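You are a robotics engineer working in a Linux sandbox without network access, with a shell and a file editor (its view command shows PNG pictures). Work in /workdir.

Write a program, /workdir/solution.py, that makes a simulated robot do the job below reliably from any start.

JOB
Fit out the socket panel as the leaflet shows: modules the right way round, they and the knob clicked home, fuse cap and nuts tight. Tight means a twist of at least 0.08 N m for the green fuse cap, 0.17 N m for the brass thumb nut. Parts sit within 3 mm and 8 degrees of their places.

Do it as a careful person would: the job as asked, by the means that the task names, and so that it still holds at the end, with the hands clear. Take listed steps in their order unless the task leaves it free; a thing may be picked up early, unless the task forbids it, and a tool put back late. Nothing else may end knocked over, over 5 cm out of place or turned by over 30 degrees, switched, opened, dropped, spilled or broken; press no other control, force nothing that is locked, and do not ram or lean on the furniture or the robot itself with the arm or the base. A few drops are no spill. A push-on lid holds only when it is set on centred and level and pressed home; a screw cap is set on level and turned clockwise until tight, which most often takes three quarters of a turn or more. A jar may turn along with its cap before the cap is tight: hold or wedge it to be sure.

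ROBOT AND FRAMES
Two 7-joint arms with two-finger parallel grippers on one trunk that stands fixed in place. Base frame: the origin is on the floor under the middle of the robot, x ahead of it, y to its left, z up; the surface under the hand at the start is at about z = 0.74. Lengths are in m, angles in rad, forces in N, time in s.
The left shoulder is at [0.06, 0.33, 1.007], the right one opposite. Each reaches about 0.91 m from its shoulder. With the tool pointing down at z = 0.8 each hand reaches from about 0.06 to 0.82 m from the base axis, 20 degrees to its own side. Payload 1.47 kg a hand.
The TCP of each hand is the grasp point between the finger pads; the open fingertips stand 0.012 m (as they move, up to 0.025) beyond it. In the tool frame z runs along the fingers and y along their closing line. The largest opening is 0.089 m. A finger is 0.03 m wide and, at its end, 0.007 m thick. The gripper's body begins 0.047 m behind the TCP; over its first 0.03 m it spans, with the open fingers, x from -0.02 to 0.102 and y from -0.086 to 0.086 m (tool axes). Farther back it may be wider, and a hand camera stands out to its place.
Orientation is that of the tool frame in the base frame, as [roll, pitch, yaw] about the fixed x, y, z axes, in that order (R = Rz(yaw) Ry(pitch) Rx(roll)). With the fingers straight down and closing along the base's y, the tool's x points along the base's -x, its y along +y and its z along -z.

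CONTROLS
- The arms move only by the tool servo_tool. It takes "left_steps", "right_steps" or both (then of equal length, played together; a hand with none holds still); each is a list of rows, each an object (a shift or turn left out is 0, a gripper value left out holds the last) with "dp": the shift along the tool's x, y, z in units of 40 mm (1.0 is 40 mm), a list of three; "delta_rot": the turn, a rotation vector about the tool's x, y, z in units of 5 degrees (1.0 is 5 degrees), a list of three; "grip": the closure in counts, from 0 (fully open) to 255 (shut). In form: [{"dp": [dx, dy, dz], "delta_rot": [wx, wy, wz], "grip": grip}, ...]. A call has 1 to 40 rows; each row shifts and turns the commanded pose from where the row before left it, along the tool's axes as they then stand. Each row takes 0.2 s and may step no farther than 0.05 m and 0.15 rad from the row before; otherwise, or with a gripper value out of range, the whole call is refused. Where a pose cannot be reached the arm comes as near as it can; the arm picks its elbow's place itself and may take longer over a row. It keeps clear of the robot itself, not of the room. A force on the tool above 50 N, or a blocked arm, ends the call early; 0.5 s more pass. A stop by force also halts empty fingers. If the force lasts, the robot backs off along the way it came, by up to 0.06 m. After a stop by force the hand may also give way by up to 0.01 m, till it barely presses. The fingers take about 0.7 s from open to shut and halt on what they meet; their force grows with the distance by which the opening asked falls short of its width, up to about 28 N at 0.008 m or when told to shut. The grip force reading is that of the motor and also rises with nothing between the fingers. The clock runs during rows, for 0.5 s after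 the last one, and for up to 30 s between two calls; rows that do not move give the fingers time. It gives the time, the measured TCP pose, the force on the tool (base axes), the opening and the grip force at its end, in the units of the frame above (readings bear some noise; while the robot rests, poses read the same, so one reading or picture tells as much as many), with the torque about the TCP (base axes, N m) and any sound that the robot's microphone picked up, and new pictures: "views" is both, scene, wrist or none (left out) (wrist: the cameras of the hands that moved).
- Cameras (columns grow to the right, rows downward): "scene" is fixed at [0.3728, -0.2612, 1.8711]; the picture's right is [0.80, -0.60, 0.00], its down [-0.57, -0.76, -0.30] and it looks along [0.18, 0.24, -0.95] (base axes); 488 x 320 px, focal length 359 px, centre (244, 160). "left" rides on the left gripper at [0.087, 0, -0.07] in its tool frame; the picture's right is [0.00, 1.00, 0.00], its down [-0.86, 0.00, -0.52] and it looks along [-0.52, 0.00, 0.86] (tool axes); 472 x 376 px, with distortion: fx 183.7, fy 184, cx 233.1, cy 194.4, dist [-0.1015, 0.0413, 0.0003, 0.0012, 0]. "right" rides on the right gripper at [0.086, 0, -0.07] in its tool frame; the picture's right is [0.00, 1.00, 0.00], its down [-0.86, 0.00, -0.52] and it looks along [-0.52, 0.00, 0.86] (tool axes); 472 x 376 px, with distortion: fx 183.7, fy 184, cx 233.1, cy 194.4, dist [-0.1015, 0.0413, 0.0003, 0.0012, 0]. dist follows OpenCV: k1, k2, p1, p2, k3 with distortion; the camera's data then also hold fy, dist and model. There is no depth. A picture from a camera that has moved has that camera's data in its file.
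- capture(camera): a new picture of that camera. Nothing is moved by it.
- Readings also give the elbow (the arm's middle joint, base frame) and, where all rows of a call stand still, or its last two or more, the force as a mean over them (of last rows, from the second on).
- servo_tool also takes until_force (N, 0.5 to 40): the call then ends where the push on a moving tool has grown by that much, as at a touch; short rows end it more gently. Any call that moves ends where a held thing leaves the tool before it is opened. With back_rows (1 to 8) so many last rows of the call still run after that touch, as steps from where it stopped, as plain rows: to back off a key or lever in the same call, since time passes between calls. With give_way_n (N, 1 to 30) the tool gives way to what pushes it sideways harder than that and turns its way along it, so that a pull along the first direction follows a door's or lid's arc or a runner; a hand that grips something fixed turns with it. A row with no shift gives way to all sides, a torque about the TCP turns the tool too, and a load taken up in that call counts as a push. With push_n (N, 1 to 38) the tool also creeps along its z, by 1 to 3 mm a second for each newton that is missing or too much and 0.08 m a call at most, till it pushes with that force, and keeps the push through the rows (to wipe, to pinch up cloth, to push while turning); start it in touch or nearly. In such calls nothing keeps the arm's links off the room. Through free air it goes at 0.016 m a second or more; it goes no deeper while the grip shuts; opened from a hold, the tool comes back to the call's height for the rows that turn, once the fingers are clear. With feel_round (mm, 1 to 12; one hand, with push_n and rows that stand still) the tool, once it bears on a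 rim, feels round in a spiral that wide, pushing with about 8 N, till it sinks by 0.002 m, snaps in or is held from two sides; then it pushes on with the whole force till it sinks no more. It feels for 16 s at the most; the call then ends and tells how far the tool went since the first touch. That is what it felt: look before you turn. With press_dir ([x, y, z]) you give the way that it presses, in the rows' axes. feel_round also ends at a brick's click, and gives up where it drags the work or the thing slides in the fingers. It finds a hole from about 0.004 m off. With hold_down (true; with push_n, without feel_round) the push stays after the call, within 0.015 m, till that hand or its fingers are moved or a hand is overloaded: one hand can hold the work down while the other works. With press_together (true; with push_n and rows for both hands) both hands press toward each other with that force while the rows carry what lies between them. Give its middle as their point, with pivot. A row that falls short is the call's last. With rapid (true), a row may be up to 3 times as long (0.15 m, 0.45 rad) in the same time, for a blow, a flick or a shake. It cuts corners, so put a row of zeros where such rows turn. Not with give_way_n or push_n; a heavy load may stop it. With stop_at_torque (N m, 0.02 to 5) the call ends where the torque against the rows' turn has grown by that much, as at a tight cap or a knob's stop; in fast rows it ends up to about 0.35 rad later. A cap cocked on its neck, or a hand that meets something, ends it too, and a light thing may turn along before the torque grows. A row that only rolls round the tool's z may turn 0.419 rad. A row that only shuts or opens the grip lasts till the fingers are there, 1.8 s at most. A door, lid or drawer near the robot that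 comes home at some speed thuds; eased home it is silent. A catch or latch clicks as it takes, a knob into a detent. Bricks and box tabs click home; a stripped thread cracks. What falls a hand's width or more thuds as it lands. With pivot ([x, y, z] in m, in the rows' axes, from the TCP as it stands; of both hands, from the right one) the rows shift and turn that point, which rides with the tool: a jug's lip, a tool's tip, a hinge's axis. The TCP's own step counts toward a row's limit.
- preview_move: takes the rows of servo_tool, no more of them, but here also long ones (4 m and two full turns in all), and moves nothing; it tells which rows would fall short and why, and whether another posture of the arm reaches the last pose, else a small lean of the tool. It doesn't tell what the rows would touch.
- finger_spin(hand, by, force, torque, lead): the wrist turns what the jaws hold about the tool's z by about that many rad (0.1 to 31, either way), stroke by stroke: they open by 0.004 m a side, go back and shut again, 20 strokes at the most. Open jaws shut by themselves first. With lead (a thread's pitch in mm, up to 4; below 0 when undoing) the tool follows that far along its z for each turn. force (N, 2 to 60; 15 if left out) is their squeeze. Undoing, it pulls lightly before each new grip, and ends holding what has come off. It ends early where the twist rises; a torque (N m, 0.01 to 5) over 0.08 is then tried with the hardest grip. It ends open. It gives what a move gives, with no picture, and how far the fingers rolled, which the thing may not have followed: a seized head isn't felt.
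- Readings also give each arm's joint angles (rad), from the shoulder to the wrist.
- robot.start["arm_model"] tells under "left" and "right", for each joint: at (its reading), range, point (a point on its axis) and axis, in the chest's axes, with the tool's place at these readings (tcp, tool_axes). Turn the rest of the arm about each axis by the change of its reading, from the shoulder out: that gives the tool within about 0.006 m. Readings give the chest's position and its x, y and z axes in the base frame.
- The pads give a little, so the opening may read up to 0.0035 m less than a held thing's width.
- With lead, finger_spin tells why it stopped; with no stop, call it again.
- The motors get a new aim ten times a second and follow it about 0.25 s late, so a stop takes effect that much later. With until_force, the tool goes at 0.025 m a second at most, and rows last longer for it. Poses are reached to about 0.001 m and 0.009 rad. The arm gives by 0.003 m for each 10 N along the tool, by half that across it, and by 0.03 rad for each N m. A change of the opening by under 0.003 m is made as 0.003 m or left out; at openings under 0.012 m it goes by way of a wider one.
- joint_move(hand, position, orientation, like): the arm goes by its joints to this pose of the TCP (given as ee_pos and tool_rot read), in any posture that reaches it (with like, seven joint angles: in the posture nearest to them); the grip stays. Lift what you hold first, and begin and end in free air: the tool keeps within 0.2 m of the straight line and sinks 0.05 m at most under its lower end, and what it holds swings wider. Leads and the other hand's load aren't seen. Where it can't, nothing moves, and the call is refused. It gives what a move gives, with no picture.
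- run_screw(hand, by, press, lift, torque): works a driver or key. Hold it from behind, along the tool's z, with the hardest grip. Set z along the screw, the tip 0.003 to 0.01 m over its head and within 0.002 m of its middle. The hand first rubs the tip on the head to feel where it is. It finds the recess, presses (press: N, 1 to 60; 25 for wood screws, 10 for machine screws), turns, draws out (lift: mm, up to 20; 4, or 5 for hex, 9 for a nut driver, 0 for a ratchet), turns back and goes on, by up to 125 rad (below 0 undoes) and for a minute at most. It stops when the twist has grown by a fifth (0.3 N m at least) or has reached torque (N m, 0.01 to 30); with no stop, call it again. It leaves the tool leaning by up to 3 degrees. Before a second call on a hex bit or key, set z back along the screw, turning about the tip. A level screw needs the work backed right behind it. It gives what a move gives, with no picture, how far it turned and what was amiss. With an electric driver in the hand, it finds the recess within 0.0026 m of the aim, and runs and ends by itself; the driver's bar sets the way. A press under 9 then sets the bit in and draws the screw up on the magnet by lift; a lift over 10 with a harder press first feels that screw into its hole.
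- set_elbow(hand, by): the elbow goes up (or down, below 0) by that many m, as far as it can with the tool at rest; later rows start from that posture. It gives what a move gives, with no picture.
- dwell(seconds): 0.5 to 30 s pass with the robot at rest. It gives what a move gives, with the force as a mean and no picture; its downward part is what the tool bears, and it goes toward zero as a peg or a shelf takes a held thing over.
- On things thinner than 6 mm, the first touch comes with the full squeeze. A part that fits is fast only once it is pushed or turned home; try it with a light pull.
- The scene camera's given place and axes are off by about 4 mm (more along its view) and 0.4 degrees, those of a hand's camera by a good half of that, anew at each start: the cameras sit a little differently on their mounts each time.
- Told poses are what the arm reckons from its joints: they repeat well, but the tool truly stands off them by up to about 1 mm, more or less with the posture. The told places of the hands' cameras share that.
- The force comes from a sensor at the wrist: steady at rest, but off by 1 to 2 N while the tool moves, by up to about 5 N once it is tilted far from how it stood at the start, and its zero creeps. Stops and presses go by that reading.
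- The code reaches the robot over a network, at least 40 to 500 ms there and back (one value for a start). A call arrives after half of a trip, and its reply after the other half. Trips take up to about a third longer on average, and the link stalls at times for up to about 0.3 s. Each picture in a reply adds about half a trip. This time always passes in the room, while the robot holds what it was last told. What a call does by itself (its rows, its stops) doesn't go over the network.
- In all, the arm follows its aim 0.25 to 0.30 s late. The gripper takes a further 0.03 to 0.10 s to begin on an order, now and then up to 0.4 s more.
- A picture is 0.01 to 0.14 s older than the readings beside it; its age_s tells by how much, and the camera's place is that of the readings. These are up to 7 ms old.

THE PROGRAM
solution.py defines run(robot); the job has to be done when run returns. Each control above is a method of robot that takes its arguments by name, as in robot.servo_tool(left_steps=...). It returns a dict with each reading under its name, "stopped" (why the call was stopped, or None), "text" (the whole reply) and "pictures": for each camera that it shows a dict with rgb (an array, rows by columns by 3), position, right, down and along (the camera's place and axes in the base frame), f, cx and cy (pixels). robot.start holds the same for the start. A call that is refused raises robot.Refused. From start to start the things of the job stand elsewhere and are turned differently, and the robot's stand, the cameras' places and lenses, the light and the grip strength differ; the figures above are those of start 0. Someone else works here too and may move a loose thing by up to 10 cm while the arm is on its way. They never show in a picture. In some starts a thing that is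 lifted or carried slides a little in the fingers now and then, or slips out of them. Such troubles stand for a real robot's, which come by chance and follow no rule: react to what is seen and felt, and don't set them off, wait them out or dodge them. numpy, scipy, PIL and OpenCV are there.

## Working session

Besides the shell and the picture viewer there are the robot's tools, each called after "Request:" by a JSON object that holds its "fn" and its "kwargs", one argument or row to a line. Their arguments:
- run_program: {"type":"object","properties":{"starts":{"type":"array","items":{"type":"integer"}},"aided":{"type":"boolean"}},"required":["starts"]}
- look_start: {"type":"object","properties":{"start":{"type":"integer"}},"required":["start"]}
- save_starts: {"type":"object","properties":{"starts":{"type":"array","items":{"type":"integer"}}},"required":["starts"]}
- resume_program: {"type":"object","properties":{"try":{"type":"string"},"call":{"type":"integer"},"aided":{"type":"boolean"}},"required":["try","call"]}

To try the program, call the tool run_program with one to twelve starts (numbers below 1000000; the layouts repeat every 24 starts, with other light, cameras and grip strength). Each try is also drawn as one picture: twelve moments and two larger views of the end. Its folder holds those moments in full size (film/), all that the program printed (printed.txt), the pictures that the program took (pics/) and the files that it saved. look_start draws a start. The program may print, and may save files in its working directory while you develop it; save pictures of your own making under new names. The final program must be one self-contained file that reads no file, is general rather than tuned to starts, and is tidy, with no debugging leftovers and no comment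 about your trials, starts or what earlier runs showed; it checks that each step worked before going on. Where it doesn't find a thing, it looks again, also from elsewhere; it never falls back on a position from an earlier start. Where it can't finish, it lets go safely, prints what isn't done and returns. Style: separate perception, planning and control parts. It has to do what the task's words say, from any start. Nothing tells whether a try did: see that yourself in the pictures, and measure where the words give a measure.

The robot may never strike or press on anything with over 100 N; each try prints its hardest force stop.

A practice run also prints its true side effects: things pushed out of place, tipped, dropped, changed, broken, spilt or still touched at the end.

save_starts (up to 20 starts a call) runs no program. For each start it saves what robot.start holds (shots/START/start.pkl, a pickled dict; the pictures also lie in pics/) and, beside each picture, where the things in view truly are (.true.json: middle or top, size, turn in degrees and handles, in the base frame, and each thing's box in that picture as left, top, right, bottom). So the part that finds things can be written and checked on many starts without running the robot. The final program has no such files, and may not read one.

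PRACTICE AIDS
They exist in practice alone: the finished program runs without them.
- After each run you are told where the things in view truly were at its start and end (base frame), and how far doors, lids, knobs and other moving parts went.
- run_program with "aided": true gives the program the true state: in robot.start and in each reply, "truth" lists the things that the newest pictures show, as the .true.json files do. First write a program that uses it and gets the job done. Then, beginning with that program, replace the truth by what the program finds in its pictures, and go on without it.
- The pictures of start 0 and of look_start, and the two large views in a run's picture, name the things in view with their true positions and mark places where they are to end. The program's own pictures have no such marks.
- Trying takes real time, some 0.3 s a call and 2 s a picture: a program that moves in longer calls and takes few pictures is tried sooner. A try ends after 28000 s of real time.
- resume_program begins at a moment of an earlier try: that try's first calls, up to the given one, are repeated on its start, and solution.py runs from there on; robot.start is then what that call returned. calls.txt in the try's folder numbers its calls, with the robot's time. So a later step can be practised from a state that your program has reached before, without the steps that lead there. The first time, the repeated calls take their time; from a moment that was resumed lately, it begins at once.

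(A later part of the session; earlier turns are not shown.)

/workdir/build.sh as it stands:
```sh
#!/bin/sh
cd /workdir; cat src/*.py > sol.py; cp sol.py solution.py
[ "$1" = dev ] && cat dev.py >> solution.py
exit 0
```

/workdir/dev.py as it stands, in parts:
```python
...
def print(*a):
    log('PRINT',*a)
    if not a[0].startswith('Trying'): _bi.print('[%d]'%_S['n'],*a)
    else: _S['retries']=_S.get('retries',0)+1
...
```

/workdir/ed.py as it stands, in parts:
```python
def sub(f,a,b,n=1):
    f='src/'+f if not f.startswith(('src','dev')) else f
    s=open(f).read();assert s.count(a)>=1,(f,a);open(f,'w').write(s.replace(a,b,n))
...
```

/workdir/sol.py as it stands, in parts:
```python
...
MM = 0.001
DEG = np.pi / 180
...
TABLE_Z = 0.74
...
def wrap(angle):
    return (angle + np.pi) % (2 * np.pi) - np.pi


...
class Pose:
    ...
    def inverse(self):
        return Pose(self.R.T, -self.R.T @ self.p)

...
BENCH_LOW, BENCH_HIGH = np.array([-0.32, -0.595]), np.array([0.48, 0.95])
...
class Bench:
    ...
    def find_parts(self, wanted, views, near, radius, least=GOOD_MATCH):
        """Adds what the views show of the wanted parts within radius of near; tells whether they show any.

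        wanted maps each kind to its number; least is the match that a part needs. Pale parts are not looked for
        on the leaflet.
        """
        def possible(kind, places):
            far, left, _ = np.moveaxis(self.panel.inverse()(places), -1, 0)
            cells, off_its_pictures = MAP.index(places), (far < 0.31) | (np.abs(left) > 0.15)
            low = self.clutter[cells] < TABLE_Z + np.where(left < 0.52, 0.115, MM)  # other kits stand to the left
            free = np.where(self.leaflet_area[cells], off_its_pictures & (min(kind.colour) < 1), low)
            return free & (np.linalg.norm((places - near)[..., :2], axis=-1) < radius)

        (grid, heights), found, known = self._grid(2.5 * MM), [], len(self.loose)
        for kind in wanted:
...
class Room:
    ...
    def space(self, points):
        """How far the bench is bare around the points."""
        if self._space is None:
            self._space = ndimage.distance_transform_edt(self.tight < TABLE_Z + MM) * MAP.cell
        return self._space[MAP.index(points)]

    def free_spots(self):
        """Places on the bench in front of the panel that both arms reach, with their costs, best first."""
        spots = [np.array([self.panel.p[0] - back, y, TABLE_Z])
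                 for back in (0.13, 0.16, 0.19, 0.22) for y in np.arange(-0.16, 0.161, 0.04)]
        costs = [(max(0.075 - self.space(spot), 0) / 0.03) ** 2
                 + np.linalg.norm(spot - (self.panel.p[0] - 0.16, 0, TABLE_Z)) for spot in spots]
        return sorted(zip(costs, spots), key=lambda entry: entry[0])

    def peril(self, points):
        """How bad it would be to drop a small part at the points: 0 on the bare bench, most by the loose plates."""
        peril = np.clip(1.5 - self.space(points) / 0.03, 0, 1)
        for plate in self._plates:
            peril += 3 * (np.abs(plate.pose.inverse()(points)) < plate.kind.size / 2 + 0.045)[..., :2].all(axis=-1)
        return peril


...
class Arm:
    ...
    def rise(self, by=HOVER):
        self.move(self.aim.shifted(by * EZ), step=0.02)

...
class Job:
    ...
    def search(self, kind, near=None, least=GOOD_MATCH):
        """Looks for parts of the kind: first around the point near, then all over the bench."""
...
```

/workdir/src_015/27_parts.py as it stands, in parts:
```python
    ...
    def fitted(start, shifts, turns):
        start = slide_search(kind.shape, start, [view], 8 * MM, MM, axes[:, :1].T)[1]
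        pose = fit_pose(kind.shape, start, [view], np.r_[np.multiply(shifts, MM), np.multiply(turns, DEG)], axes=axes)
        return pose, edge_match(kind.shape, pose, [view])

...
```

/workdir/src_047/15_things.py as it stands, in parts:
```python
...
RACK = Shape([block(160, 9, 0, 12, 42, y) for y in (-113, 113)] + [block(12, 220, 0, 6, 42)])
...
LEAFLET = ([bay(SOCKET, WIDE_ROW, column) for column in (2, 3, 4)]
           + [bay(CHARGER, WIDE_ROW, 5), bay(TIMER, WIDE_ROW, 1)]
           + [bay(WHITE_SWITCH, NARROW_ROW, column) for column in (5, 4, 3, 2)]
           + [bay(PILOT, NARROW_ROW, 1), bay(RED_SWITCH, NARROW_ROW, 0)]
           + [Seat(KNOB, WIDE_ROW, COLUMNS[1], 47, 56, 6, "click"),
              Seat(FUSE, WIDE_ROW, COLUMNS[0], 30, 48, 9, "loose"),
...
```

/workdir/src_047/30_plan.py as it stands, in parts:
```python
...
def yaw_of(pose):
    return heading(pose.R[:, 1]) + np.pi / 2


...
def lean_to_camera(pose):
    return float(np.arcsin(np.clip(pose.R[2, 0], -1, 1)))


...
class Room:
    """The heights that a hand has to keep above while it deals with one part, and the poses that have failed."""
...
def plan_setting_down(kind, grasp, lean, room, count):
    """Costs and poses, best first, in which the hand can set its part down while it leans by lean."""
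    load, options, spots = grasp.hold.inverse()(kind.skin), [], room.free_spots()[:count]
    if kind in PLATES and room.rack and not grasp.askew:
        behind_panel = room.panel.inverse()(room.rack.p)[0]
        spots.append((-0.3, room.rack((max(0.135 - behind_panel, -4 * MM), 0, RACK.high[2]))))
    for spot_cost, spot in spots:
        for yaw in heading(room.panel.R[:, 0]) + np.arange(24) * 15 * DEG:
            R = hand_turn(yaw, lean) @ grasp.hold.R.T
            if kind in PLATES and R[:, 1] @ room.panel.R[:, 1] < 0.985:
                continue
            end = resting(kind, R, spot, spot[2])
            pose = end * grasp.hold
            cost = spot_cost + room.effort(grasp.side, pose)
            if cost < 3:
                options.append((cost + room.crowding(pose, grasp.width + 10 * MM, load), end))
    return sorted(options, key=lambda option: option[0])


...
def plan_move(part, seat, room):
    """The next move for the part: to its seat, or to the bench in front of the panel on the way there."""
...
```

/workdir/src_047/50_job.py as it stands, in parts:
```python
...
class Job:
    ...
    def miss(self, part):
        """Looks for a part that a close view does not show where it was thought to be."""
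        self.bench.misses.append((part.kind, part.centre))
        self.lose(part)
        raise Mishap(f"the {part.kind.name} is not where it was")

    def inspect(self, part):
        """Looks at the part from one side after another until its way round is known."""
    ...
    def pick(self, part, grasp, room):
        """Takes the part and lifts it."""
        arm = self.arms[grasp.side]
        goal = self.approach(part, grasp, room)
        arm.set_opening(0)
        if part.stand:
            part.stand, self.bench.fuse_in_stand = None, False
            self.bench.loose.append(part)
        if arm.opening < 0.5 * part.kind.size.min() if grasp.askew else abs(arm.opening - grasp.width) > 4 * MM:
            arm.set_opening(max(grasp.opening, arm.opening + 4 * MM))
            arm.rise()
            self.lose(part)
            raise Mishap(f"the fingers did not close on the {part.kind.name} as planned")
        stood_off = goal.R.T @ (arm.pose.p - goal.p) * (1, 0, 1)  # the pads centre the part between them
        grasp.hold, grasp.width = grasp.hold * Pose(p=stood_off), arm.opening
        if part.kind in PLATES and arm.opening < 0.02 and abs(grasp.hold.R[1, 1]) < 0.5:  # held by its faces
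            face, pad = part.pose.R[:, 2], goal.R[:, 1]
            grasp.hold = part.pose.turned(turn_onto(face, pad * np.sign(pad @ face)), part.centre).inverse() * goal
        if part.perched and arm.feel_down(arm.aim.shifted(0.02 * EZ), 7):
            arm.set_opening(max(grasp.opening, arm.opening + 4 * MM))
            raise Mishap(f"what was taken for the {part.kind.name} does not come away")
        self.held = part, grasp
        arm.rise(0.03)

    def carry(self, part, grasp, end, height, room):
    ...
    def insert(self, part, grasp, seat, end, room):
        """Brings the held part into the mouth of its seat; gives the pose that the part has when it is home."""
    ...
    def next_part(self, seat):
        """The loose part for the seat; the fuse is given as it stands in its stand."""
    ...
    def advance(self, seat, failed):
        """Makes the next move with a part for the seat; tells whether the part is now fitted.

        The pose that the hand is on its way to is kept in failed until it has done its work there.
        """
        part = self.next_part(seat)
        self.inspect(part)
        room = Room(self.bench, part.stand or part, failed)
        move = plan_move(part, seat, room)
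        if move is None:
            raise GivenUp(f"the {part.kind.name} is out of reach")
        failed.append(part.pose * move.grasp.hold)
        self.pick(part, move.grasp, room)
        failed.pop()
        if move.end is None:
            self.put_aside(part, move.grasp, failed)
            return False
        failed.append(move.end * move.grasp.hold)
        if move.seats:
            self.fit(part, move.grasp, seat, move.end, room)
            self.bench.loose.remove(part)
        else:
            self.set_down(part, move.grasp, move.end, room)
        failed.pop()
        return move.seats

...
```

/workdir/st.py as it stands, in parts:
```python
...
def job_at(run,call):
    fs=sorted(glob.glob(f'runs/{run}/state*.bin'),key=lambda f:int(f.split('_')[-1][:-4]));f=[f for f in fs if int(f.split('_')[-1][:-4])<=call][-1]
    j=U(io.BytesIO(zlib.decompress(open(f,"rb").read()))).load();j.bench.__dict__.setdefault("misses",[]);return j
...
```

```bash
cd /workdir && sed -n 1,330p src/27_parts.py
```

```text
GOOD_MATCH, FAIR_MATCH = 0.32, 0.22
WARMTH, LIGHTNESS = (1, -1, 0), (0, 0, 1)  # weights of the colour traits


def colour_traits(colours):
    logs = np.log(np.asarray(colours) + 0.03)
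    return np.stack([logs[..., 0] - logs[..., 1], logs[..., 2] - logs[..., 1], logs.mean(axis=-1)], axis=-1)


def likeness(kind, colours):
    """How much the colours, from 0 to 1, are those of the kind."""
    own = colour_traits(kind.colour)
    off = colour_traits(colours) - own
    tint = np.linalg.norm(off[..., :2], axis=-1) / (0.06 + 0.25 * np.linalg.norm(own[:2]))
    shade = np.minimum(off[..., 2], 0) / 0.13 if kind.colour == WHITE else off[..., 2] / 0.35
    return np.exp(-0.5 * (tint ** 2 + shade ** 2))


def likeness_at(kind, view, pixels):
    gain = sample(view.local_gain, pixels / 4) if kind.colour == WHITE else 1
    return likeness(kind, gain * view.colours(pixels))


def best_views(points, views, count=3):
    """The views that show the point, or the points, largest."""
    points, sizes = np.atleast_2d(points), {}
    for view in views:
        pixels = view.project(points)
        sizes[view] = (view.inside(pixels, 12) & view.shows(points, pixels)) @ view.pixel_size(points) ** -2
    return sorted((view for view in views if sizes[view]), key=sizes.get, reverse=True)[:count]


def blend(points, views, measure):
    """The mean of measure(view, pixels) at the points, over the views that show them; close views count most."""
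    total, weights = 0.0, 0.02
    for view in views:
        pixels = view.project(points)
        weight = view.is_open(pixels) * (MM / view.pixel_size(points)) ** 2
        total, weights = total + weight * measure(view, pixels), weights + weight
    return total / weights


def sightings(kind, views, grid, floor):
    """The places on the grid, best first, where a patch of the kind's colour and size lies over the floor."""
    points = grid.at_height(floor + 0.7 * kind.size[2])
    shares = blend(points, views, lambda view, pixels: likeness_at(kind, view, pixels))
    patches = ndimage.white_tophat(shares, size=round(0.07 / grid.cell))
    if kind.colour == WHITE:  # white hardly stands out from the bench top, but its dark marks do
        face = grid.at_height(floor + kind.face * MM)
        light = blend(face, views, lambda view, pixels: view.colours(pixels).mean(axis=-1))
        around = ndimage.grey_closing(light, size=round(0.012 / grid.cell))
        patches += 5 * np.maximum(around - light - 0.2, 0) * (around > 0.8)
    patches = ndimage.gaussian_filter(patches, kind.size[:2].mean() / 4 / grid.cell)
    peaks = (patches == ndimage.maximum_filter(patches, size=round(0.022 / grid.cell))) & (patches > 0.1)
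    return points[peaks][np.argsort(-patches[peaks])]


def resting(kind, R, centre, floor):
    """The pose of a part that is turned by R and rests on the floor, with its middle over centre."""
    p = centre - R @ kind.body.centre
    return Pose(R, (p[0], p[1], floor - (kind.shape.corners @ R[2]).min()))


def rests(kind):
    """The turns that give the kind's plain body all its different looks on a level top."""
    steps = np.arange(0, 180, 10) * DEG
    square = abs(kind.size[0] - kind.size[1]) < MM
    standing = [turn(yaw * EZ) for yaw in (steps[:1] if kind.round else steps[:9] if square else steps)]
    if kind is FUSE_STAND:
        return standing
    if kind is TIMER:  # face down, it stands or leans on its shaft
        standing += [R @ turn(np.pi * EX) for R in standing]
        standing += [turn(yaw * EZ) @ turn(tilt * DEG * EX) for yaw in steps for tilt in (-151, 151)]
    return standing + [turn(yaw * EZ) @ turn(np.pi / 2 * EX) for yaw in steps]


def ways_round(kind):
    """The turns about its middle that leave the kind's plain body much the same."""
    if kind in (FUSE, FUSE_STAND):
        return [np.eye(3)]
    if kind.round:
        return [np.eye(3), turn(np.pi * EX)]
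    return [Q for Q in Rotation.create_group("O").as_matrix().round()
            if np.abs(np.abs(Q) @ kind.size - kind.size).max() < 3 * MM]


def colour_match(kind, pose, views):
    """How much, from 0 to 1, the part's upper side has the kind's colour."""
    points = pose(kind.body.centre + (kind.body.points - kind.body.centre) * 0.75)
    points = points[points[:, 2] >= np.percentile(points[:, 2], 70) - 0.1 * MM]
    values = []
    for view in views:
        pixels = view.project(points)
        values.append(likeness_at(kind, view, pixels[view.shows(points, pixels)]))
    values = np.concatenate(values + [[]])
    return float(values.sum() / (len(values) + 1))


def face_evidence(kind, pose, views):
    """Above 0 where the views show the marks on the part's face, below 0 where they show it without them."""
    xy = np.mgrid[-20:21, -20:21].reshape(2, -1).T
    xy = xy[(np.abs(xy) <= kind.size[:2] / MM / 2 - 2.5).all(axis=1)]
    pattern = sum(shade * np.clip(0.5 + (size / 2 - np.linalg.norm(xy - (x, y), axis=1)) / 2.5, 0, 1)
                  for x, y, size, shade in kind.marks)
    points = pose(np.c_[xy, np.full(len(xy), kind.face)] * MM)
    middle, evidence = points.mean(axis=0), 0.0
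    channel = 0 if kind in (RED_SWITCH, TIMER) else 1  # their marks stand out most in the red channel
    shifts = 0.8 * np.mgrid[-1:2, -1:2].reshape(2, -1, 1).transpose(1, 2, 0)
    for view in views:
        facing = unit(view.eye - middle) @ pose.R[:, 2]
        pixels = view.project(points)
        shown = view.shows(points, pixels)
        if facing > 0.3 and shown.mean() > 0.8:
            if kind is TIMER:
                shown &= ~ROUND_THE_SHAFT.hides(pose.inverse()(points), pose.inverse()(view.eye))
            wanted = unit(pattern[shown] - pattern[shown].mean())
            seen = view.colours(pixels[shown] + shifts)[..., channel]
            contrast = np.hypot(seen.std(axis=1), 0.008 + 0.017 * seen.mean()) * np.sqrt(len(wanted))
            agreement = (seen @ wanted / contrast).max()
            evidence += (agreement - 0.35) * min(1.0, facing * (1.3 * MM / view.pixel_size(middle)) ** 2)
    return evidence


def bore_evidence(kind, pose, views):
    """Above 0 where the views show a dark bore in the part's foot or a plain top, below 0 for the reverse."""
    evidence = 0.0
    for z, outward in ((0, -1), (kind.size[2] / MM, 1)):
        rings = pose([circle(size, z) for size in (0.4 * kind.bore, (kind.bore + kind.size[0] / MM) / 2)])
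        middle = rings[0].mean(axis=0)
        for view in views:
            facing, pixels = outward * unit(view.eye - middle) @ pose.R[:, 2], view.project(rings)
            if facing > 0.45 and view.shows(rings[0], pixels[0]).all():
                inner, outer = np.median(view.colours(pixels).mean(axis=2), axis=1)
                plain = min(inner / np.clip(outer, 0.02, 1.2 * np.mean(kind.colour)), 1.0)
                evidence += outward * (plain - 0.62) * min(1.0, facing * (1.3 * MM / view.pixel_size(middle)) ** 2)
    return evidence


def collar_evidence(kind, pose, views):
    """Above 0 where the views show a collar's dark wall at the part's foot or a plain top, below 0 for the reverse.

    The plain body fits an end with a collar too near to the camera, so the wall is also looked for farther off.
    """
    evidence, top = 0.0, kind.size[2] / MM
    arcs = [circle(kind.collar + wider, top - down)[np.arange(-4, 5)] for wider, down in ((-2.5, 0), (0, 1.5), (4, 3))]
    arcs = arcs + np.arange(-6, 1.1, 0.5).reshape(-1, 1, 1, 1) * MM * EX
    for end, outward in ((pose * Pose(turn(np.pi * EX), top * MM * EZ), -1), (pose, 1)):
        for view in views:
            sight = unit(end.inverse()(view.eye) - top * MM * EZ)
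            points = end(arcs.reshape(-1, 3) @ turn(heading(sight) * EZ).T)
            pixels = view.project(points)
            if sight[2] > 0.45 and view.shows(points, pixels).all():
                inner, wall, outer = view.colours(pixels).reshape(arcs.shape)[..., :2].mean(axis=3).swapaxes(0, 1)
                plain = np.median(wall / np.maximum(np.minimum(inner, outer), 0.02), axis=1).min()
                wall_pixels = 3 * MM * np.linalg.norm(sight[:2]) / view.pixel_size(end.p)
                evidence += outward * np.clip(5 * (plain - 0.95), -0.6, 0.2) * np.clip(wall_pixels - 0.7, 0.1, 1)
    return evidence


def outline_misfit(kind, pose, view):
    """By how many pixels one end of a coloured part is blunter or sharper than its shape would show."""
    drawn = view.project(pose(kind.shape.corners))
    spans = [np.arange(low - 3, high + 3, 0.25) for low, high in zip(drawn.min(axis=0), drawn.max(axis=0))]
    pixels = np.dstack(np.meshgrid(*spans))
    seen = pixels[ndimage.binary_opening(likeness_at(kind, view, pixels) > 0.2, iterations=2)]
    if len(seen) == 0:
        return 0.0
    ways = circle(2000, 0, count=32)[:, :2].T
    gaps = np.fft.rfft((seen @ ways).max(axis=0) - (drawn @ ways).max(axis=0)) / 16
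    return float(np.linalg.norm(gaps[3:8:2]))


def settle(kind, pose, views, shape=None):
    shape = shape or kind.shape
    return fit_pose(shape, pose, views, level_spread(2 * MM, 5 * DEG), (2.5, 1.5, 1.2))


def chamfer_evidence(kind, pose, views):
    """The higher, the better the views bear out which end of the part is chamfered.

    Lying, it shows in the outline; standing, only in the edges of the top, and only to a slanting view.
    """
    centre = pose(kind.body.centre)
    weights = {view: (0.8 * MM / view.pixel_size(centre)) ** 2 for view in views}
    if abs(pose.R[2, 2]) < 0.5:
        return -sum(weights[view] * outline_misfit(kind, pose, view) for view in views[:3]) / 3
    fits = {view: slide_search(kind.shape, pose, [view], 5 * MM, 0.3 * MM)[1] for view in views
            if unit(view.eye - centre)[2] < 0.92}
    return 2.5 * sum(weights[view] * edge_match(kind.shape, fit, [view]) for view, fit in fits.items())


def orient(part):
    """Decides from the part's views which way round it is; face down only once all other faces look blank."""
    kind, floor = part.kind, part.corners[:, 2].min()
    views = best_views(part.centre, part.views, 8)
    options = []
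    for Q in ways_round(kind):
        pose = settle(kind, resting(kind, part.pose.R @ Q, part.centre, floor), views[:3])
        if kind.marks:
            evidence = -0.25 if pose.R[2, 2] < -0.5 else face_evidence(kind, pose, views) + 0.02 * pose.R[2, 2]
        elif kind.bore:
            evidence = bore_evidence(kind, pose, views)
        elif kind.collar:
            evidence = collar_evidence(kind, pose, views)
        else:
            evidence = chamfer_evidence(kind, pose, views)
        options.append((evidence, pose))
    options.sort(key=lambda option: -option[0])
    part.pose = options[0][1]
    lead = options[0][0] - options[1][0] if len(options) > 1 else np.inf
    part.sure = lead > 0.2 and (options[0][0] > 0.2 or not kind.marks)


def part_match(kind, pose, views):
    return edge_match(kind.body, pose, views) * np.sqrt(colour_match(kind, pose, views))


def examine(kind, place, views, floor, follow=True):
    """The part of this kind that best explains what the views show at the place, or just beside it."""
    near = best_views(place, views)
    if not near:
        return None
    radius = 1.5 * MM * round(kind.size.max() / (4 * MM))
    tries = [slide_search(kind.body, resting(kind, R, place, floor), near, radius, 1.5 * MM) for R in rests(kind)]
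    tries.sort(key=lambda t: -t[0])
    poses = [settle(kind, pose, near, kind.body) for _, pose in tries[:8 if tries[0][0] > 0.2 else 1]]
    matches = [part_match(kind, pose, near) for pose in poses]
    found = [Part(kind, poses[int(np.argmax(matches))], max(matches), views=list(views))]
    if follow and found[0].match > 0.17 and np.linalg.norm((found[0].centre - place)[:2]) > 0.5 * radius:
        found.append(examine(kind, found[0].centre, views, floor, False))
    return max(filter(None, found), key=lambda part: part.match)


def fit_any_way(shape, starts, views, radius, ways, count):
    """Poses for a shape that may lie tilted: the starts that slide into place best, each fitted freely."""
    tries = sorted((slide_search(shape, start, views, radius, ways=ways) for start in starts), key=lambda t: -t[0])
    spread = np.repeat([4 * MM, 20 * DEG], 3)
    return [fit_pose(shape, pose, views, spread, (5, 4, 3, 3, 2, 2, 1.5)) for _, pose in tries[:count]]


def examine_perched(kind, place, views):
    """The part of this kind that best explains the views, with its middle near the place and turned any way."""
    turns = rests(kind) + list(Rotation.random(40 if kind.round else 160, random_state=0).as_matrix())
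    starts = [Pose(R, place - R @ kind.body.centre) for R in turns]
    poses = fit_any_way(kind.body, starts, views, 12 * MM, (EX, EY, EZ), 16)
    matches = [part_match(kind, pose, views) for pose in poses]
    return Part(kind, poses[int(np.argmax(matches))], max(matches), True, perched=True)


def plate_match(kind, pose, views):
    rails = pose([(x * (kind.size[0] / 2 - 3 * MM), y, 4 * MM) for x in (-1, 1) for y in np.linspace(-0.2, 0.2, 40)])
    colour = np.mean(blend(rails, views, lambda view, pixels: likeness_at(kind, view, pixels)))
    return edge_match(kind.shape, pose, views) * min(1.0, colour / 0.2)


def find_plate(kind, views, floors, others):
    """The plate of this kind, lying on one of the floors or else perched, or None. others are plates that are known."""
    masks = {view: np.float32(likeness(kind, view.colours()) * ~view.covered_by(others, 2)) for view in views}

    def roughs(z):
        rough = find_slab(views, masks, kind.shape, kind.windows, z)
        return [rough * level_pose(0, 0, z - kind.size[2], yaw) for yaw in (0, np.pi)]

    def lies_flat(pose):
        lowest = np.sort(pose(kind.body.corners)[:, 2])[:4]
        return any(np.abs(lowest - floor).max() < 2.5 * MM for floor in floors)

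    starts = [rough.shifted((floor - floors[0]) * EZ) for rough in roughs(floors[0] + kind.size[2]) for floor in floors]
    near = best_views(starts[0](kind.skin), views, 5)
    poses = [settle_slab(kind.shape, start, near) for start in starts]
    found = [Part(kind, pose, plate_match(kind, pose, near), True) for pose in poses]
    if max(plate.match for plate in found) < 0.6:
        for z in TABLE_Z + np.arange(14, 65, 12) * MM:
            starts = [rough * Pose(turn(np.array([pitch, roll, 0]) * DEG)) for rough in roughs(z)
                      for pitch in (-4, 0, 4) for roll in range(-80, 81, 20)]
            near = best_views(starts[0](kind.skin), views, 5)
            found += [Part(kind, pose, plate_match(kind, pose, near) - 0.08, True, perched=True)
                      for pose in fit_any_way(kind.shape, starts, near, 24 * MM, (EX, EY), 5) if not lies_flat(pose)]
    plate = max(found, key=lambda plate: plate.match)
    if plate.pose.R[2, 2] < 0:
        plate.pose = plate.pose.turned(turn(np.pi * plate.pose.R[:, 1]), plate.centre)
    return plate if plate.match > 0.33 else None


def trait_map(views, points, known, weights, limit):
    """A weighted sum of the colour traits at the points, kept within limit, with the known shapes blanked."""
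    def measure(view, pixels):
        traits = colour_traits(view.colours()) * ~view.covered_by(known, 2)[..., None]
        return sample(np.clip(traits @ np.float32(weights), -limit, limit), pixels)

    return np.float32(blend(points, views, measure))


def find_standing_fuse(views, grid, known, bare):
    """What looks most like the fuse standing on a bare cell of the grid: a bluish top over a dark foot."""
    dips = []
    for z, weights, limit, size in ((2 * MM, LIGHTNESS, 1.0, 0.02), (31.5 * MM, WARMTH, 0.15, 0.011)):
        image = trait_map(views, grid.at_height(TABLE_Z + z), known, weights, limit)
        image = ndimage.gaussian_filter(image, 1.5 * MM / grid.cell)
        width = 2 * round(size / grid.cell / 2) + 1
        dips.append(np.minimum(*(ndimage.black_tophat(image, size) for size in ((1, width), (width, 1)))))
    match = bare * np.sqrt(np.minimum(dips[0], 6 * dips[1]) * np.minimum(dips[1], dips[0]))
    at = np.unravel_index(match.argmax(), grid.shape)
    return Part(FUSE, level_pose(*grid.xy[at], TABLE_Z), np.tanh(6 * match[at]), True, list(views))


def find_lying_fuse(views, grid, known, bare):
    """What looks most like the fuse lying on a bare cell of the grid: a light cream middle between bluish ends."""
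    def mean(image, weights):
        return cv2.filter2D(image, -1, weights / weights.sum())

    points, found = grid.at_height(TABLE_Z + 4 * MM), []
    tint, light = trait_map(views, points, known, WARMTH, 0.15), trait_map(views, points, known, LIGHTNESS, 2.0)
    reach = round(0.022 / grid.cell)
    offsets = np.dstack(np.mgrid[-reach:reach + 1, -reach:reach + 1]) * grid.cell / MM
    for yaw in np.arange(0, 180, 3) * DEG:
        along, across = np.moveaxis(offsets @ turn(yaw * EZ)[:2, :2], -1, 0)
        window = (abs(along) < 20) & (abs(across) < 9)
        rod = np.interp(abs(along), (8, 10, 15, 17), (1, -0.7, -0.7, 0)) * np.interp(abs(across), (1.5, 4), (1, 0))
        level, square = mean(tint, window), mean(tint ** 2, window)
        pattern = window * (rod - rod[window].mean()) / rod[window].std() / window.sum()
        match = cv2.filter2D(tint, -1, pattern) / np.sqrt(np.maximum(square - level ** 2, 0) + 0.02 ** 2)
        for way in (-1, 1):
            match -= np.clip(0.12 + 3 * (mean(tint, np.maximum(-rod, 0) * (along * way > 0)) - level), 0, 1)
        flanks = window & (abs(along) < 10) & (abs(across) > 4)
        match -= np.clip(0.2 - 2 * (mean(light, np.maximum(rod, 0)) - mean(light, flanks)), 0, 1)
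        at = np.unravel_index((bare * match).argmax(), grid.shape)
        pose = resting(FUSE, turn(yaw * EZ) @ turn(np.pi / 2 * EY), np.r_[grid.xy[at], 0], TABLE_Z)
```

```bash
cd /workdir && python3 - <<'E'
import glob,re,numpy as np,collections
S=set()
for f in sorted(glob.glob('runs/0[234]*/log.txt')):
    T=open(f).read(); m=re.search(r'SURVEY \[\s*([-\d. ]+)\](.*)',T)
    if not m: continue
    panel=np.array(m.group(1).split(),float)/10; st=int(f.split('start')[1].split('/')[0])%24
    for n,mt,x,y in re.findall(r"\('([a-z ]+)', '([\w.]+)', (-?\d+), (-?\d+)\)",m.group(2)):
        if int(y)-panel[1]>45: S.add((st,n,int(round((int(x)-panel[0])/2)*2),int(round((int(y)-panel[1])/2)*2)))
print(sorted(S))
E
sed -n 330,409p src/27_parts.py; grep -n "class Part" -A32 src/15_things.py
```

```text
[]
        pose = resting(FUSE, turn(yaw * EZ) @ turn(np.pi / 2 * EY), np.r_[grid.xy[at], 0], TABLE_Z)
        found.append(Part(FUSE, pose, bare[at] * match[at] - 0.08, True, list(views)))
    return max(found, key=lambda part: part.match)


def find_again(part, view, known=()):
    """Fits the part anew, near where it was among the known shapes; tells whether the view shows it there."""
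    kind, views = part.kind, [view]
    shape = kind.shape if part.sure else kind.body

    def merit(pose):
        marks = face_evidence(kind, pose, views) if kind.marks and part.sure else 0
        moved = np.linalg.norm(pose(shape.centre) - part.pose(shape.centre))
        return edge_match(shape, pose, views) + 0.3 * marks - 5 * moved + (colour_match(kind, pose, views) > 0.08)

    if kind in PLATES:
        pose = settle_slab(kind.shape, part.pose, views)
        there = edge_match(kind.shape, pose, views) > 0.4
    elif kind is FUSE:
        grid = Grid(0.7 * MM, part.centre[:2] - 0.035, part.centre[:2] + 0.035)
        finder = find_standing_fuse if part.upright else find_lying_fuse
        found = finder(part.views + views, grid, known, np.linalg.norm(grid.xy - part.centre[:2], axis=2) < 0.012)
        pose = max((found.pose, found.pose.turned(turn(np.pi * EZ), found.centre)),
                   key=lambda pose: pose.R[:, 2] @ part.pose.R[:, 2])
        there = found.match > 0.15 and np.linalg.norm(pose.p - part.pose.p) < 7 * MM
    else:
        turns = (0,) if kind.round and part.upright else (-12, -6, 0, 6, 12)
        starts = [slide_search(shape, part.pose.turned(turn(yaw * DEG * EZ), part.centre), views, 20 * MM, 1.2 * MM)[1]
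                  for yaw in turns]
        pose = max((settle(kind, start, views, shape) for start in starts + [part.pose]), key=merit)
        edges = max(edge_match(kind.body, pose, views), edge_match(shape, pose, views))
        there = edges > 0.35 and colour_match(kind, pose, views) > 0.08
        if kind.round and part.upright:
            pose = Pose(part.pose.R, pose.p)
    if there:
        part.pose = pose
        part.views.append(view)
    return there


def find_held(kind, expected, view):
    """The pose of a held part, which may have slid down between the pads; a plate may also have turned there.

    One view does not tell a slide from a shift toward the camera's side, and of the two a slide is likelier.
    """
    if kind is FUSE:  # its metal ends hardly show between the fingers
        return expected
    axes = view.tool.R
    shifts, turns = ((2, 0.4, 0.5), (0.4, 2, 0.4)) if kind in PLATES else ((1.5, 0.3, 0.01), (0.01, 0.01, 0.01))
    spread = np.r_[np.multiply(shifts, MM), np.multiply(turns, DEG)]
    moves = [x * MM * axes[:, 0] for x in range(-3, 2)] + [-slid * MM * EZ for slid in range(2, 13)]
    merits = [edge_match(kind.shape, expected.shifted(move), [view], soft=True) - 5 * np.linalg.norm(move)
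              - 0.035 * (move[2] < -1.9 * MM) for move in moves]
    return fit_pose(kind.shape, expected.shifted(moves[np.argmax(merits)]), [view], spread, axes=axes)


def clutter_heights(views, known, grid):
    """How high things reach that are neither the bench top nor among the known shapes."""
    masks = []
    for view in views:
        traits = colour_traits(cv2.GaussianBlur(view.colours(), (0, 0), 1))
        edges = view.steepness() > 5 * view.noise
        mask = np.uint8((np.linalg.norm(traits[..., :2], axis=2) > 0.13) | (traits[..., 2] < -0.8) | edges)
        mask[view.covered_by(known, 3)] = 0
        masks.append(cv2.morphologyEx(mask, cv2.MORPH_CLOSE, np.ones((13, 13), np.uint8)).astype(np.float32))
    heights, step = np.full(grid.shape, TABLE_Z), 12 * MM
    solid = np.ones(grid.shape, bool)
    for level in range(16):
        points = grid.at_height(TABLE_Z + (level + 0.5) * step)[solid]
        seen, covered = np.zeros(len(points)), np.zeros(len(points))
        for view, mask in zip(views, masks):
            pixels = view.project(points)
            shown = view.is_open(pixels) * (MM / view.pixel_size(points)) ** 2
            seen += shown
            covered += shown * sample(mask, pixels)
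        solid[solid] = (covered >= 0.75 * seen) & ((seen > 0) | (level > 0))
        heights[solid] += step
        if not solid.any():
            break
    return np.where(solid, 1.05, heights)
79:class Part:
80-    """A part where it was last seen.
81-
82-    sure tells that its way round is known, perched that it has fallen onto or against something.
83-    stand is the part that it stands in.
84-    """
85-    kind: Kind
86-    pose: Pose
87-    match: float = 1.0
88-    sure: bool = False
89-    views: list = field(default_factory=list)
90-    perched: bool = False
91-    stand: object = None
92-
93-    @property
94-    def centre(self):
95-        return self.pose(self.kind.body.centre)
96-
97-    @property
98-    def corners(self):
99-        return self.pose(self.kind.shape.corners)
100-
101-    @property
102-    def upright(self):
103-        return self.pose.R[2, 2] > 0.9
104-
105-
106-@dataclass(eq=False)
107-class Seat:
108-    """A place of the leaflet, in mm in the panel's frame.
109-
110-    The part's foot passes rim on its way in and ends at foot; within entered of that it has found its way.
111-    A thread has so many turns of this pitch, and is tight at this torque.
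```

```bash
cd /workdir && cat ed.py && cat > e.py <<'E'
from ed import *
sub('29_bench','''        wanted maps each kind to its number; least is the match that a part needs. Pale parts are not looked for
        on the leaflet.
''','''        wanted maps each kind to its number; least is the match that a part needs. White parts are not looked for
        on the leaflet, nor in the midst of the other kits.
''')
sub('29_bench','''            low = self.clutter[cells] < TABLE_Z + np.where(left < 0.52, 0.115, MM)  # other kits stand to the left
            free = np.where(self.leaflet_area[cells], off_its_pictures & (min(kind.colour) < 1), low)
''','''            low = self.clutter[cells] < TABLE_Z + np.where(left < 0.52, 0.115, MM)  # other kits stand to the left
            free = np.where(self.leaflet_area[cells], off_its_pictures, low)
            if min(kind.colour) >= 1:
                free &= ~self.leaflet_area[cells] & ((left < 0.56) | (far < 0))
''')
sub('30_plan','''    def free_spots(self):
        """Places on the bench in front of the panel that both arms reach, with their costs, best first."""
        spots = [np.array([self.panel.p[0] - back, y, TABLE_Z])
                 for back in (0.13, 0.16, 0.19, 0.22) for y in np.arange(-0.16, 0.161, 0.04)]
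        costs = [(max(0.075 - self.space(spot), 0) / 0.03) ** 2
''','''    def brink(self, points):
        """0 where a part that falls will stay on the bench, 1 where it may well tumble over the front edge."""
        return (np.maximum(0.16 - (self.panel.inverse()(points)[..., 0] - BENCH_LOW[0]), 0) / 0.06) ** 2

    def free_spots(self):
        """Places on the bench in front of the panel that both arms reach, with their costs, best first."""
        spots = [np.array([self.panel.p[0] - back, y, TABLE_Z])
                 for back in (0.13, 0.16, 0.175, 0.195, 0.22) for y in np.arange(-0.16, 0.161, 0.04)]
        costs = [(max(0.075 - self.space(spot), 0) / 0.03) ** 2 + 0.6 * self.brink(spot)
''')
sub('30_plan','''        peril = np.clip(1.5 - self.space(points) / 0.03, 0, 1)
''','''        peril = np.clip(1.5 - self.space(points) / 0.03, 0, 1) + self.brink(points)
''')
E
python3 e.py; ./build.sh; grep -n "colour" src/15_things.py | head; grep -n "^WHITE\b\|^FUSE \|^FUSE=" src/15_things.py
```

```text
def sub(f,a,b,n=1):
    f='src/'+f if not f.startswith(('src','dev')) else f
    s=open(f).read();assert s.count(a)>=1,(f,a);open(f,'w').write(s.replace(a,b,n))
def cut(f,a,b,new):
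    f='src/'+f if not f.startswith(('src','dev')) else f
    s=open(f).read();i=s.index(a);j=s.index(b,i) if b else len(s);open(f,'w').write(s[:i]+new+s[j:])
7:    colour is in units of the bench top's. marks are the discs (x, y, diameter, shade) on its face, at
13:    colour: tuple
31:def switch(name, colour):
33:    return Kind(name, [block(32, 22, 0, 31), Solid(rocker)], colour, 19, [(7, 0, 6.5, -1)], 32.6)
49:WHITE, CREAM = (1.25, 1.23, 1.22), (1.16, 1.08, 0.9)
64:FUSE = Kind("fuse", [cylinder(6, 0, 32)], (1.15, 1.07, 1.0), 20.5, round=True)Traceback (most recent call last):
  File "/workdir/e.py", line 2, in <module>
    sub('29_bench','''        wanted maps each kind to its number; least is the match that a part needs. Pale parts are not looked for
    ~~~^^^^^^^^^^^^^^^^^^^^^^^^^^^^^^^^^^^^^^^^^^^^^^^^^^^^^^^^^^^^^^^^^^^^^^^^^^^^^^^^^^^^^^^^^^^^^^^^^^^^^^^^^^^^^^^^^^^^^^^^^^^^^^^
            on the leaflet.
            ^^^^^^^^^^^^^^^
    ''','''        wanted maps each kind to its number; least is the match that a part needs. White parts are not looked for
    ^^^^^^^^^^^^^^^^^^^^^^^^^^^^^^^^^^^^^^^^^^^^^^^^^^^^^^^^^^^^^^^^^^^^^^^^^^^^^^^^^^^^^^^^^^^^^^^^^^^^^^^^^^^^^^^^^^^^^^^^
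            on the leaflet, nor in the midst of the other kits.
            ^^^^^^^^^^^^^^^^^^^^^^^^^^^^^^^^^^^^^^^^^^^^^^^^^^^
    ''')
    ^^^^
  File "/workdir/ed.py", line 3, in sub
    s=open(f).read();assert s.count(a)>=1,(f,a);open(f,'w').write(s.replace(a,b,n))
      ~~~~^^^
FileNotFoundError: [Errno 2] No such file or directory: 'src/29_bench'
```

```bash
cd /workdir && sed -i "s/'29_bench'/'29_bench.py'/; s/'30_plan'/'30_plan.py'/" e.py && cat >> e.py <<'E'
sub('30_plan.py','''    """Costs and poses, best first, in which the hand can set its part down while it leans by lean."""
    load, options, spots = grasp.hold.inverse()(kind.skin), [], room.free_spots()[:count]
''','''    """Costs and poses, best first, in which the hand can set its part down while it leans by lean.

    At least count spots are tried.
    """
    load, options, spots = grasp.hold.inverse()(kind.skin), [], room.free_spots()
''')
sub('30_plan.py','''        spots.append((-0.3, room.rack((max(0.135 - behind_panel, -4 * MM), 0, RACK.high[2]))))
    for spot_cost, spot in spots:
''','''        spots.insert(0, (-0.3, room.rack((max(0.135 - behind_panel, -4 * MM), 0, RACK.high[2]))))
    for rank, (spot_cost, spot) in enumerate(spots):
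        if rank >= count and spot_cost > min([cost for cost, _ in options] + [3]):
            break
''')
sub('15_things.py','''    stand is the part that it stands in.
''','''    stand is the part that it stands in. tries counts how often in a row a hand has gone for it in vain.
''')
sub('15_things.py','''    stand: object = None
''','''    stand: object = None
    tries: int = 0
''')
sub('50_job.py','''        self.held = part, grasp
        arm.rise(0.03)
''','''        self.held, part.tries = (part, grasp), 0
        arm.rise(0.03)
''')
sub('50_job.py','''        part = self.next_part(seat)
        self.inspect(part)
''','''        part = self.next_part(seat)
        part.tries += 1
        if part.tries > 6:
            self.miss(part)
        self.inspect(part)
''')
E
python3 e.py; ./build.sh; cat > t61.py <<'E'
from st import *
import sys,time,sol,collections
C=collections.Counter();T=[]
for r in sys.argv[1:]:
    job=job_at(r,60);b=job.bench;outs=[]
    for seat in LEAFLET:
        out=[]
        for k in range(4):
            t0=time.time();part=job.next_part(seat);room=Room(b,part.stand or part);m=plan_move(part,seat,room);T.append(time.time()-t0)
            if m is None: out.append('NONE');break
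            if not m.seats:
                g=m.end*m.grasp.hold;c=m.end(part.kind.body.centre);tip=lean_to_camera(g)>1;C[tip,round(b.panel.p[0]-c[0],3)]+=1
                if tip or m.cost>2.2: out.append('%s %s b%.3f y%.2f yaw%d ln%d c%.2f'%(seat.kind.name[:7],m.grasp.side[0],b.panel.p[0]-c[0],c[1],wrap(yaw_of(g))/DEG,lean_to_camera(g)/DEG,m.cost))
            if part.stand: part.stand=None;b.loose.append(part);b.fuse_in_stand=False
            part.pose=m.end
            if m.seats: break
        else: out.append('LOOP')
        b.loose.remove(part);b.fitted.append((seat.kind,seat.pose));outs+=out
    print(r,' | '.join(outs))
print(sorted(C.items()),'max time %.1f'%max(T))
E
python3 t61.py 040_start52 039_start88 039_start31 039_start32 039_start50 032_start63 2>&1 | tail -20
```

```text
                                                            ~~~~~~~~~~~~~~~^^^^^^^^^^^^^^^^^^^^^^^^^^^^^^^^^^^^^^
  File "/workdir/sol.py", line 2014, in look_round
    self.travel(arm, pose.shifted(lift * EZ), room, FULL_OPENING)
    ~~~~~~~~~~~^^^^^^^^^^^^^^^^^^^^^^^^^^^^^^^^^^^^^^^^^^^^^^^^^^
  File "/workdir/sol.py", line 1977, in travel
    self.park(other, room)
    ~~~~~~~~~^^^^^^^^^^^^^
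  File "/workdir/sol.py", line 1999, in park
    self.route(arm, Pose(hand_turn(0, 0), PARKING[arm.side]), room)
    ~~~~~~~~~~^^^^^^^^^^^^^^^^^^^^^^^^^^^^^^^^^^^^^^^^^^^^^^^^^^^^^
  File "/workdir/sol.py", line 1992, in route
    arm.swing(pose, joints)
    ~~~~~~~~~^^^^^^^^^^^^^^
  File "/workdir/sol.py", line 1864, in swing
    self._joint_move(goal, joints)
    ~~~~~~~~~~~~~~~~^^^^^^^^^^^^^^
  File "/workdir/sol.py", line 1852, in _joint_move
    except self.robot.Refused as refusal:
           ^^^^^^^^^^^^^^^^^^
AttributeError: 'NoneType' object has no attribute 'Refused'
```

```bash
cd /workdir && sed -i 's/for seat in LEAFLET:/for seat in LEAFLET[len(job.done):]:/' t61.py; python3 t61.py 040_start52 039_start88 039_start31 039_start32 039_start50 032_start63 2>&1 | tail -12
```

```text
040_start52 white s l b0.160 y0.12 yaw-89 ln71 c1.40 | pilot l l b0.160 y0.00 yaw-59 ln9 c2.21 | pilot l r b0.175 y-0.12 yaw90 ln71 c1.39 | red swi l b0.160 y0.12 yaw-104 ln71 c1.35
039_start88 white s l b0.160 y0.08 yaw-89 ln71 c2.36 | white s l b0.160 y0.12 yaw-104 ln71 c1.33 | pilot l l b0.160 y0.00 yaw-104 ln39 c2.59 | pilot l r b0.175 y-0.12 yaw90 ln71 c1.40
039_start31 white s l b0.195 y0.00 yaw-104 ln72 c1.44 | white s l b0.195 y0.00 yaw-104 ln71 c1.45 | pilot l r b0.160 y-0.16 yaw90 ln71 c1.41 | red swi l b0.175 y0.12 yaw-89 ln71 c1.45
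039_start32 white s l b0.160 y0.00 yaw0 ln20 c2.23 | white s r b0.160 y-0.12 yaw105 ln71 c1.28 | white s r b0.160 y-0.12 yaw105 ln71 c1.33 | white s l b0.175 y0.12 yaw-89 ln71 c1.45 | pilot l l b0.175 y0.12 yaw-89 ln71 c1.67
039_start50 white s l b0.160 y0.08 yaw-89 ln72 c2.38 | white s l b0.160 y0.12 yaw-104 ln71 c1.37 | white s l b0.160 y0.00 yaw-59 ln0 c2.53 | white s l b0.160 y0.12 yaw-104 ln72 c1.40 | pilot l l b0.160 y0.12 yaw-104 ln72 c1.36 | red swi l b0.160 y0.12 yaw-104 ln71 c1.35
032_start63 white s l b0.175 y0.12 yaw-89 ln72 c1.52 | pilot l r b0.160 y-0.16 yaw90 ln71 c2.16 | red swi l b0.175 y0.12 yaw-89 ln71 c1.84
[((False, np.float64(-0.139)), 1), ((False, np.float64(-0.135)), 5), ((False, np.float64(0.16)), 27), ((True, np.float64(0.16)), 13), ((True, np.float64(0.175)), 7), ((True, np.float64(0.195)), 2)] max time 0.6
```

```bash
cd /workdir; ./build.sh dev
```

```text
(no output)
```

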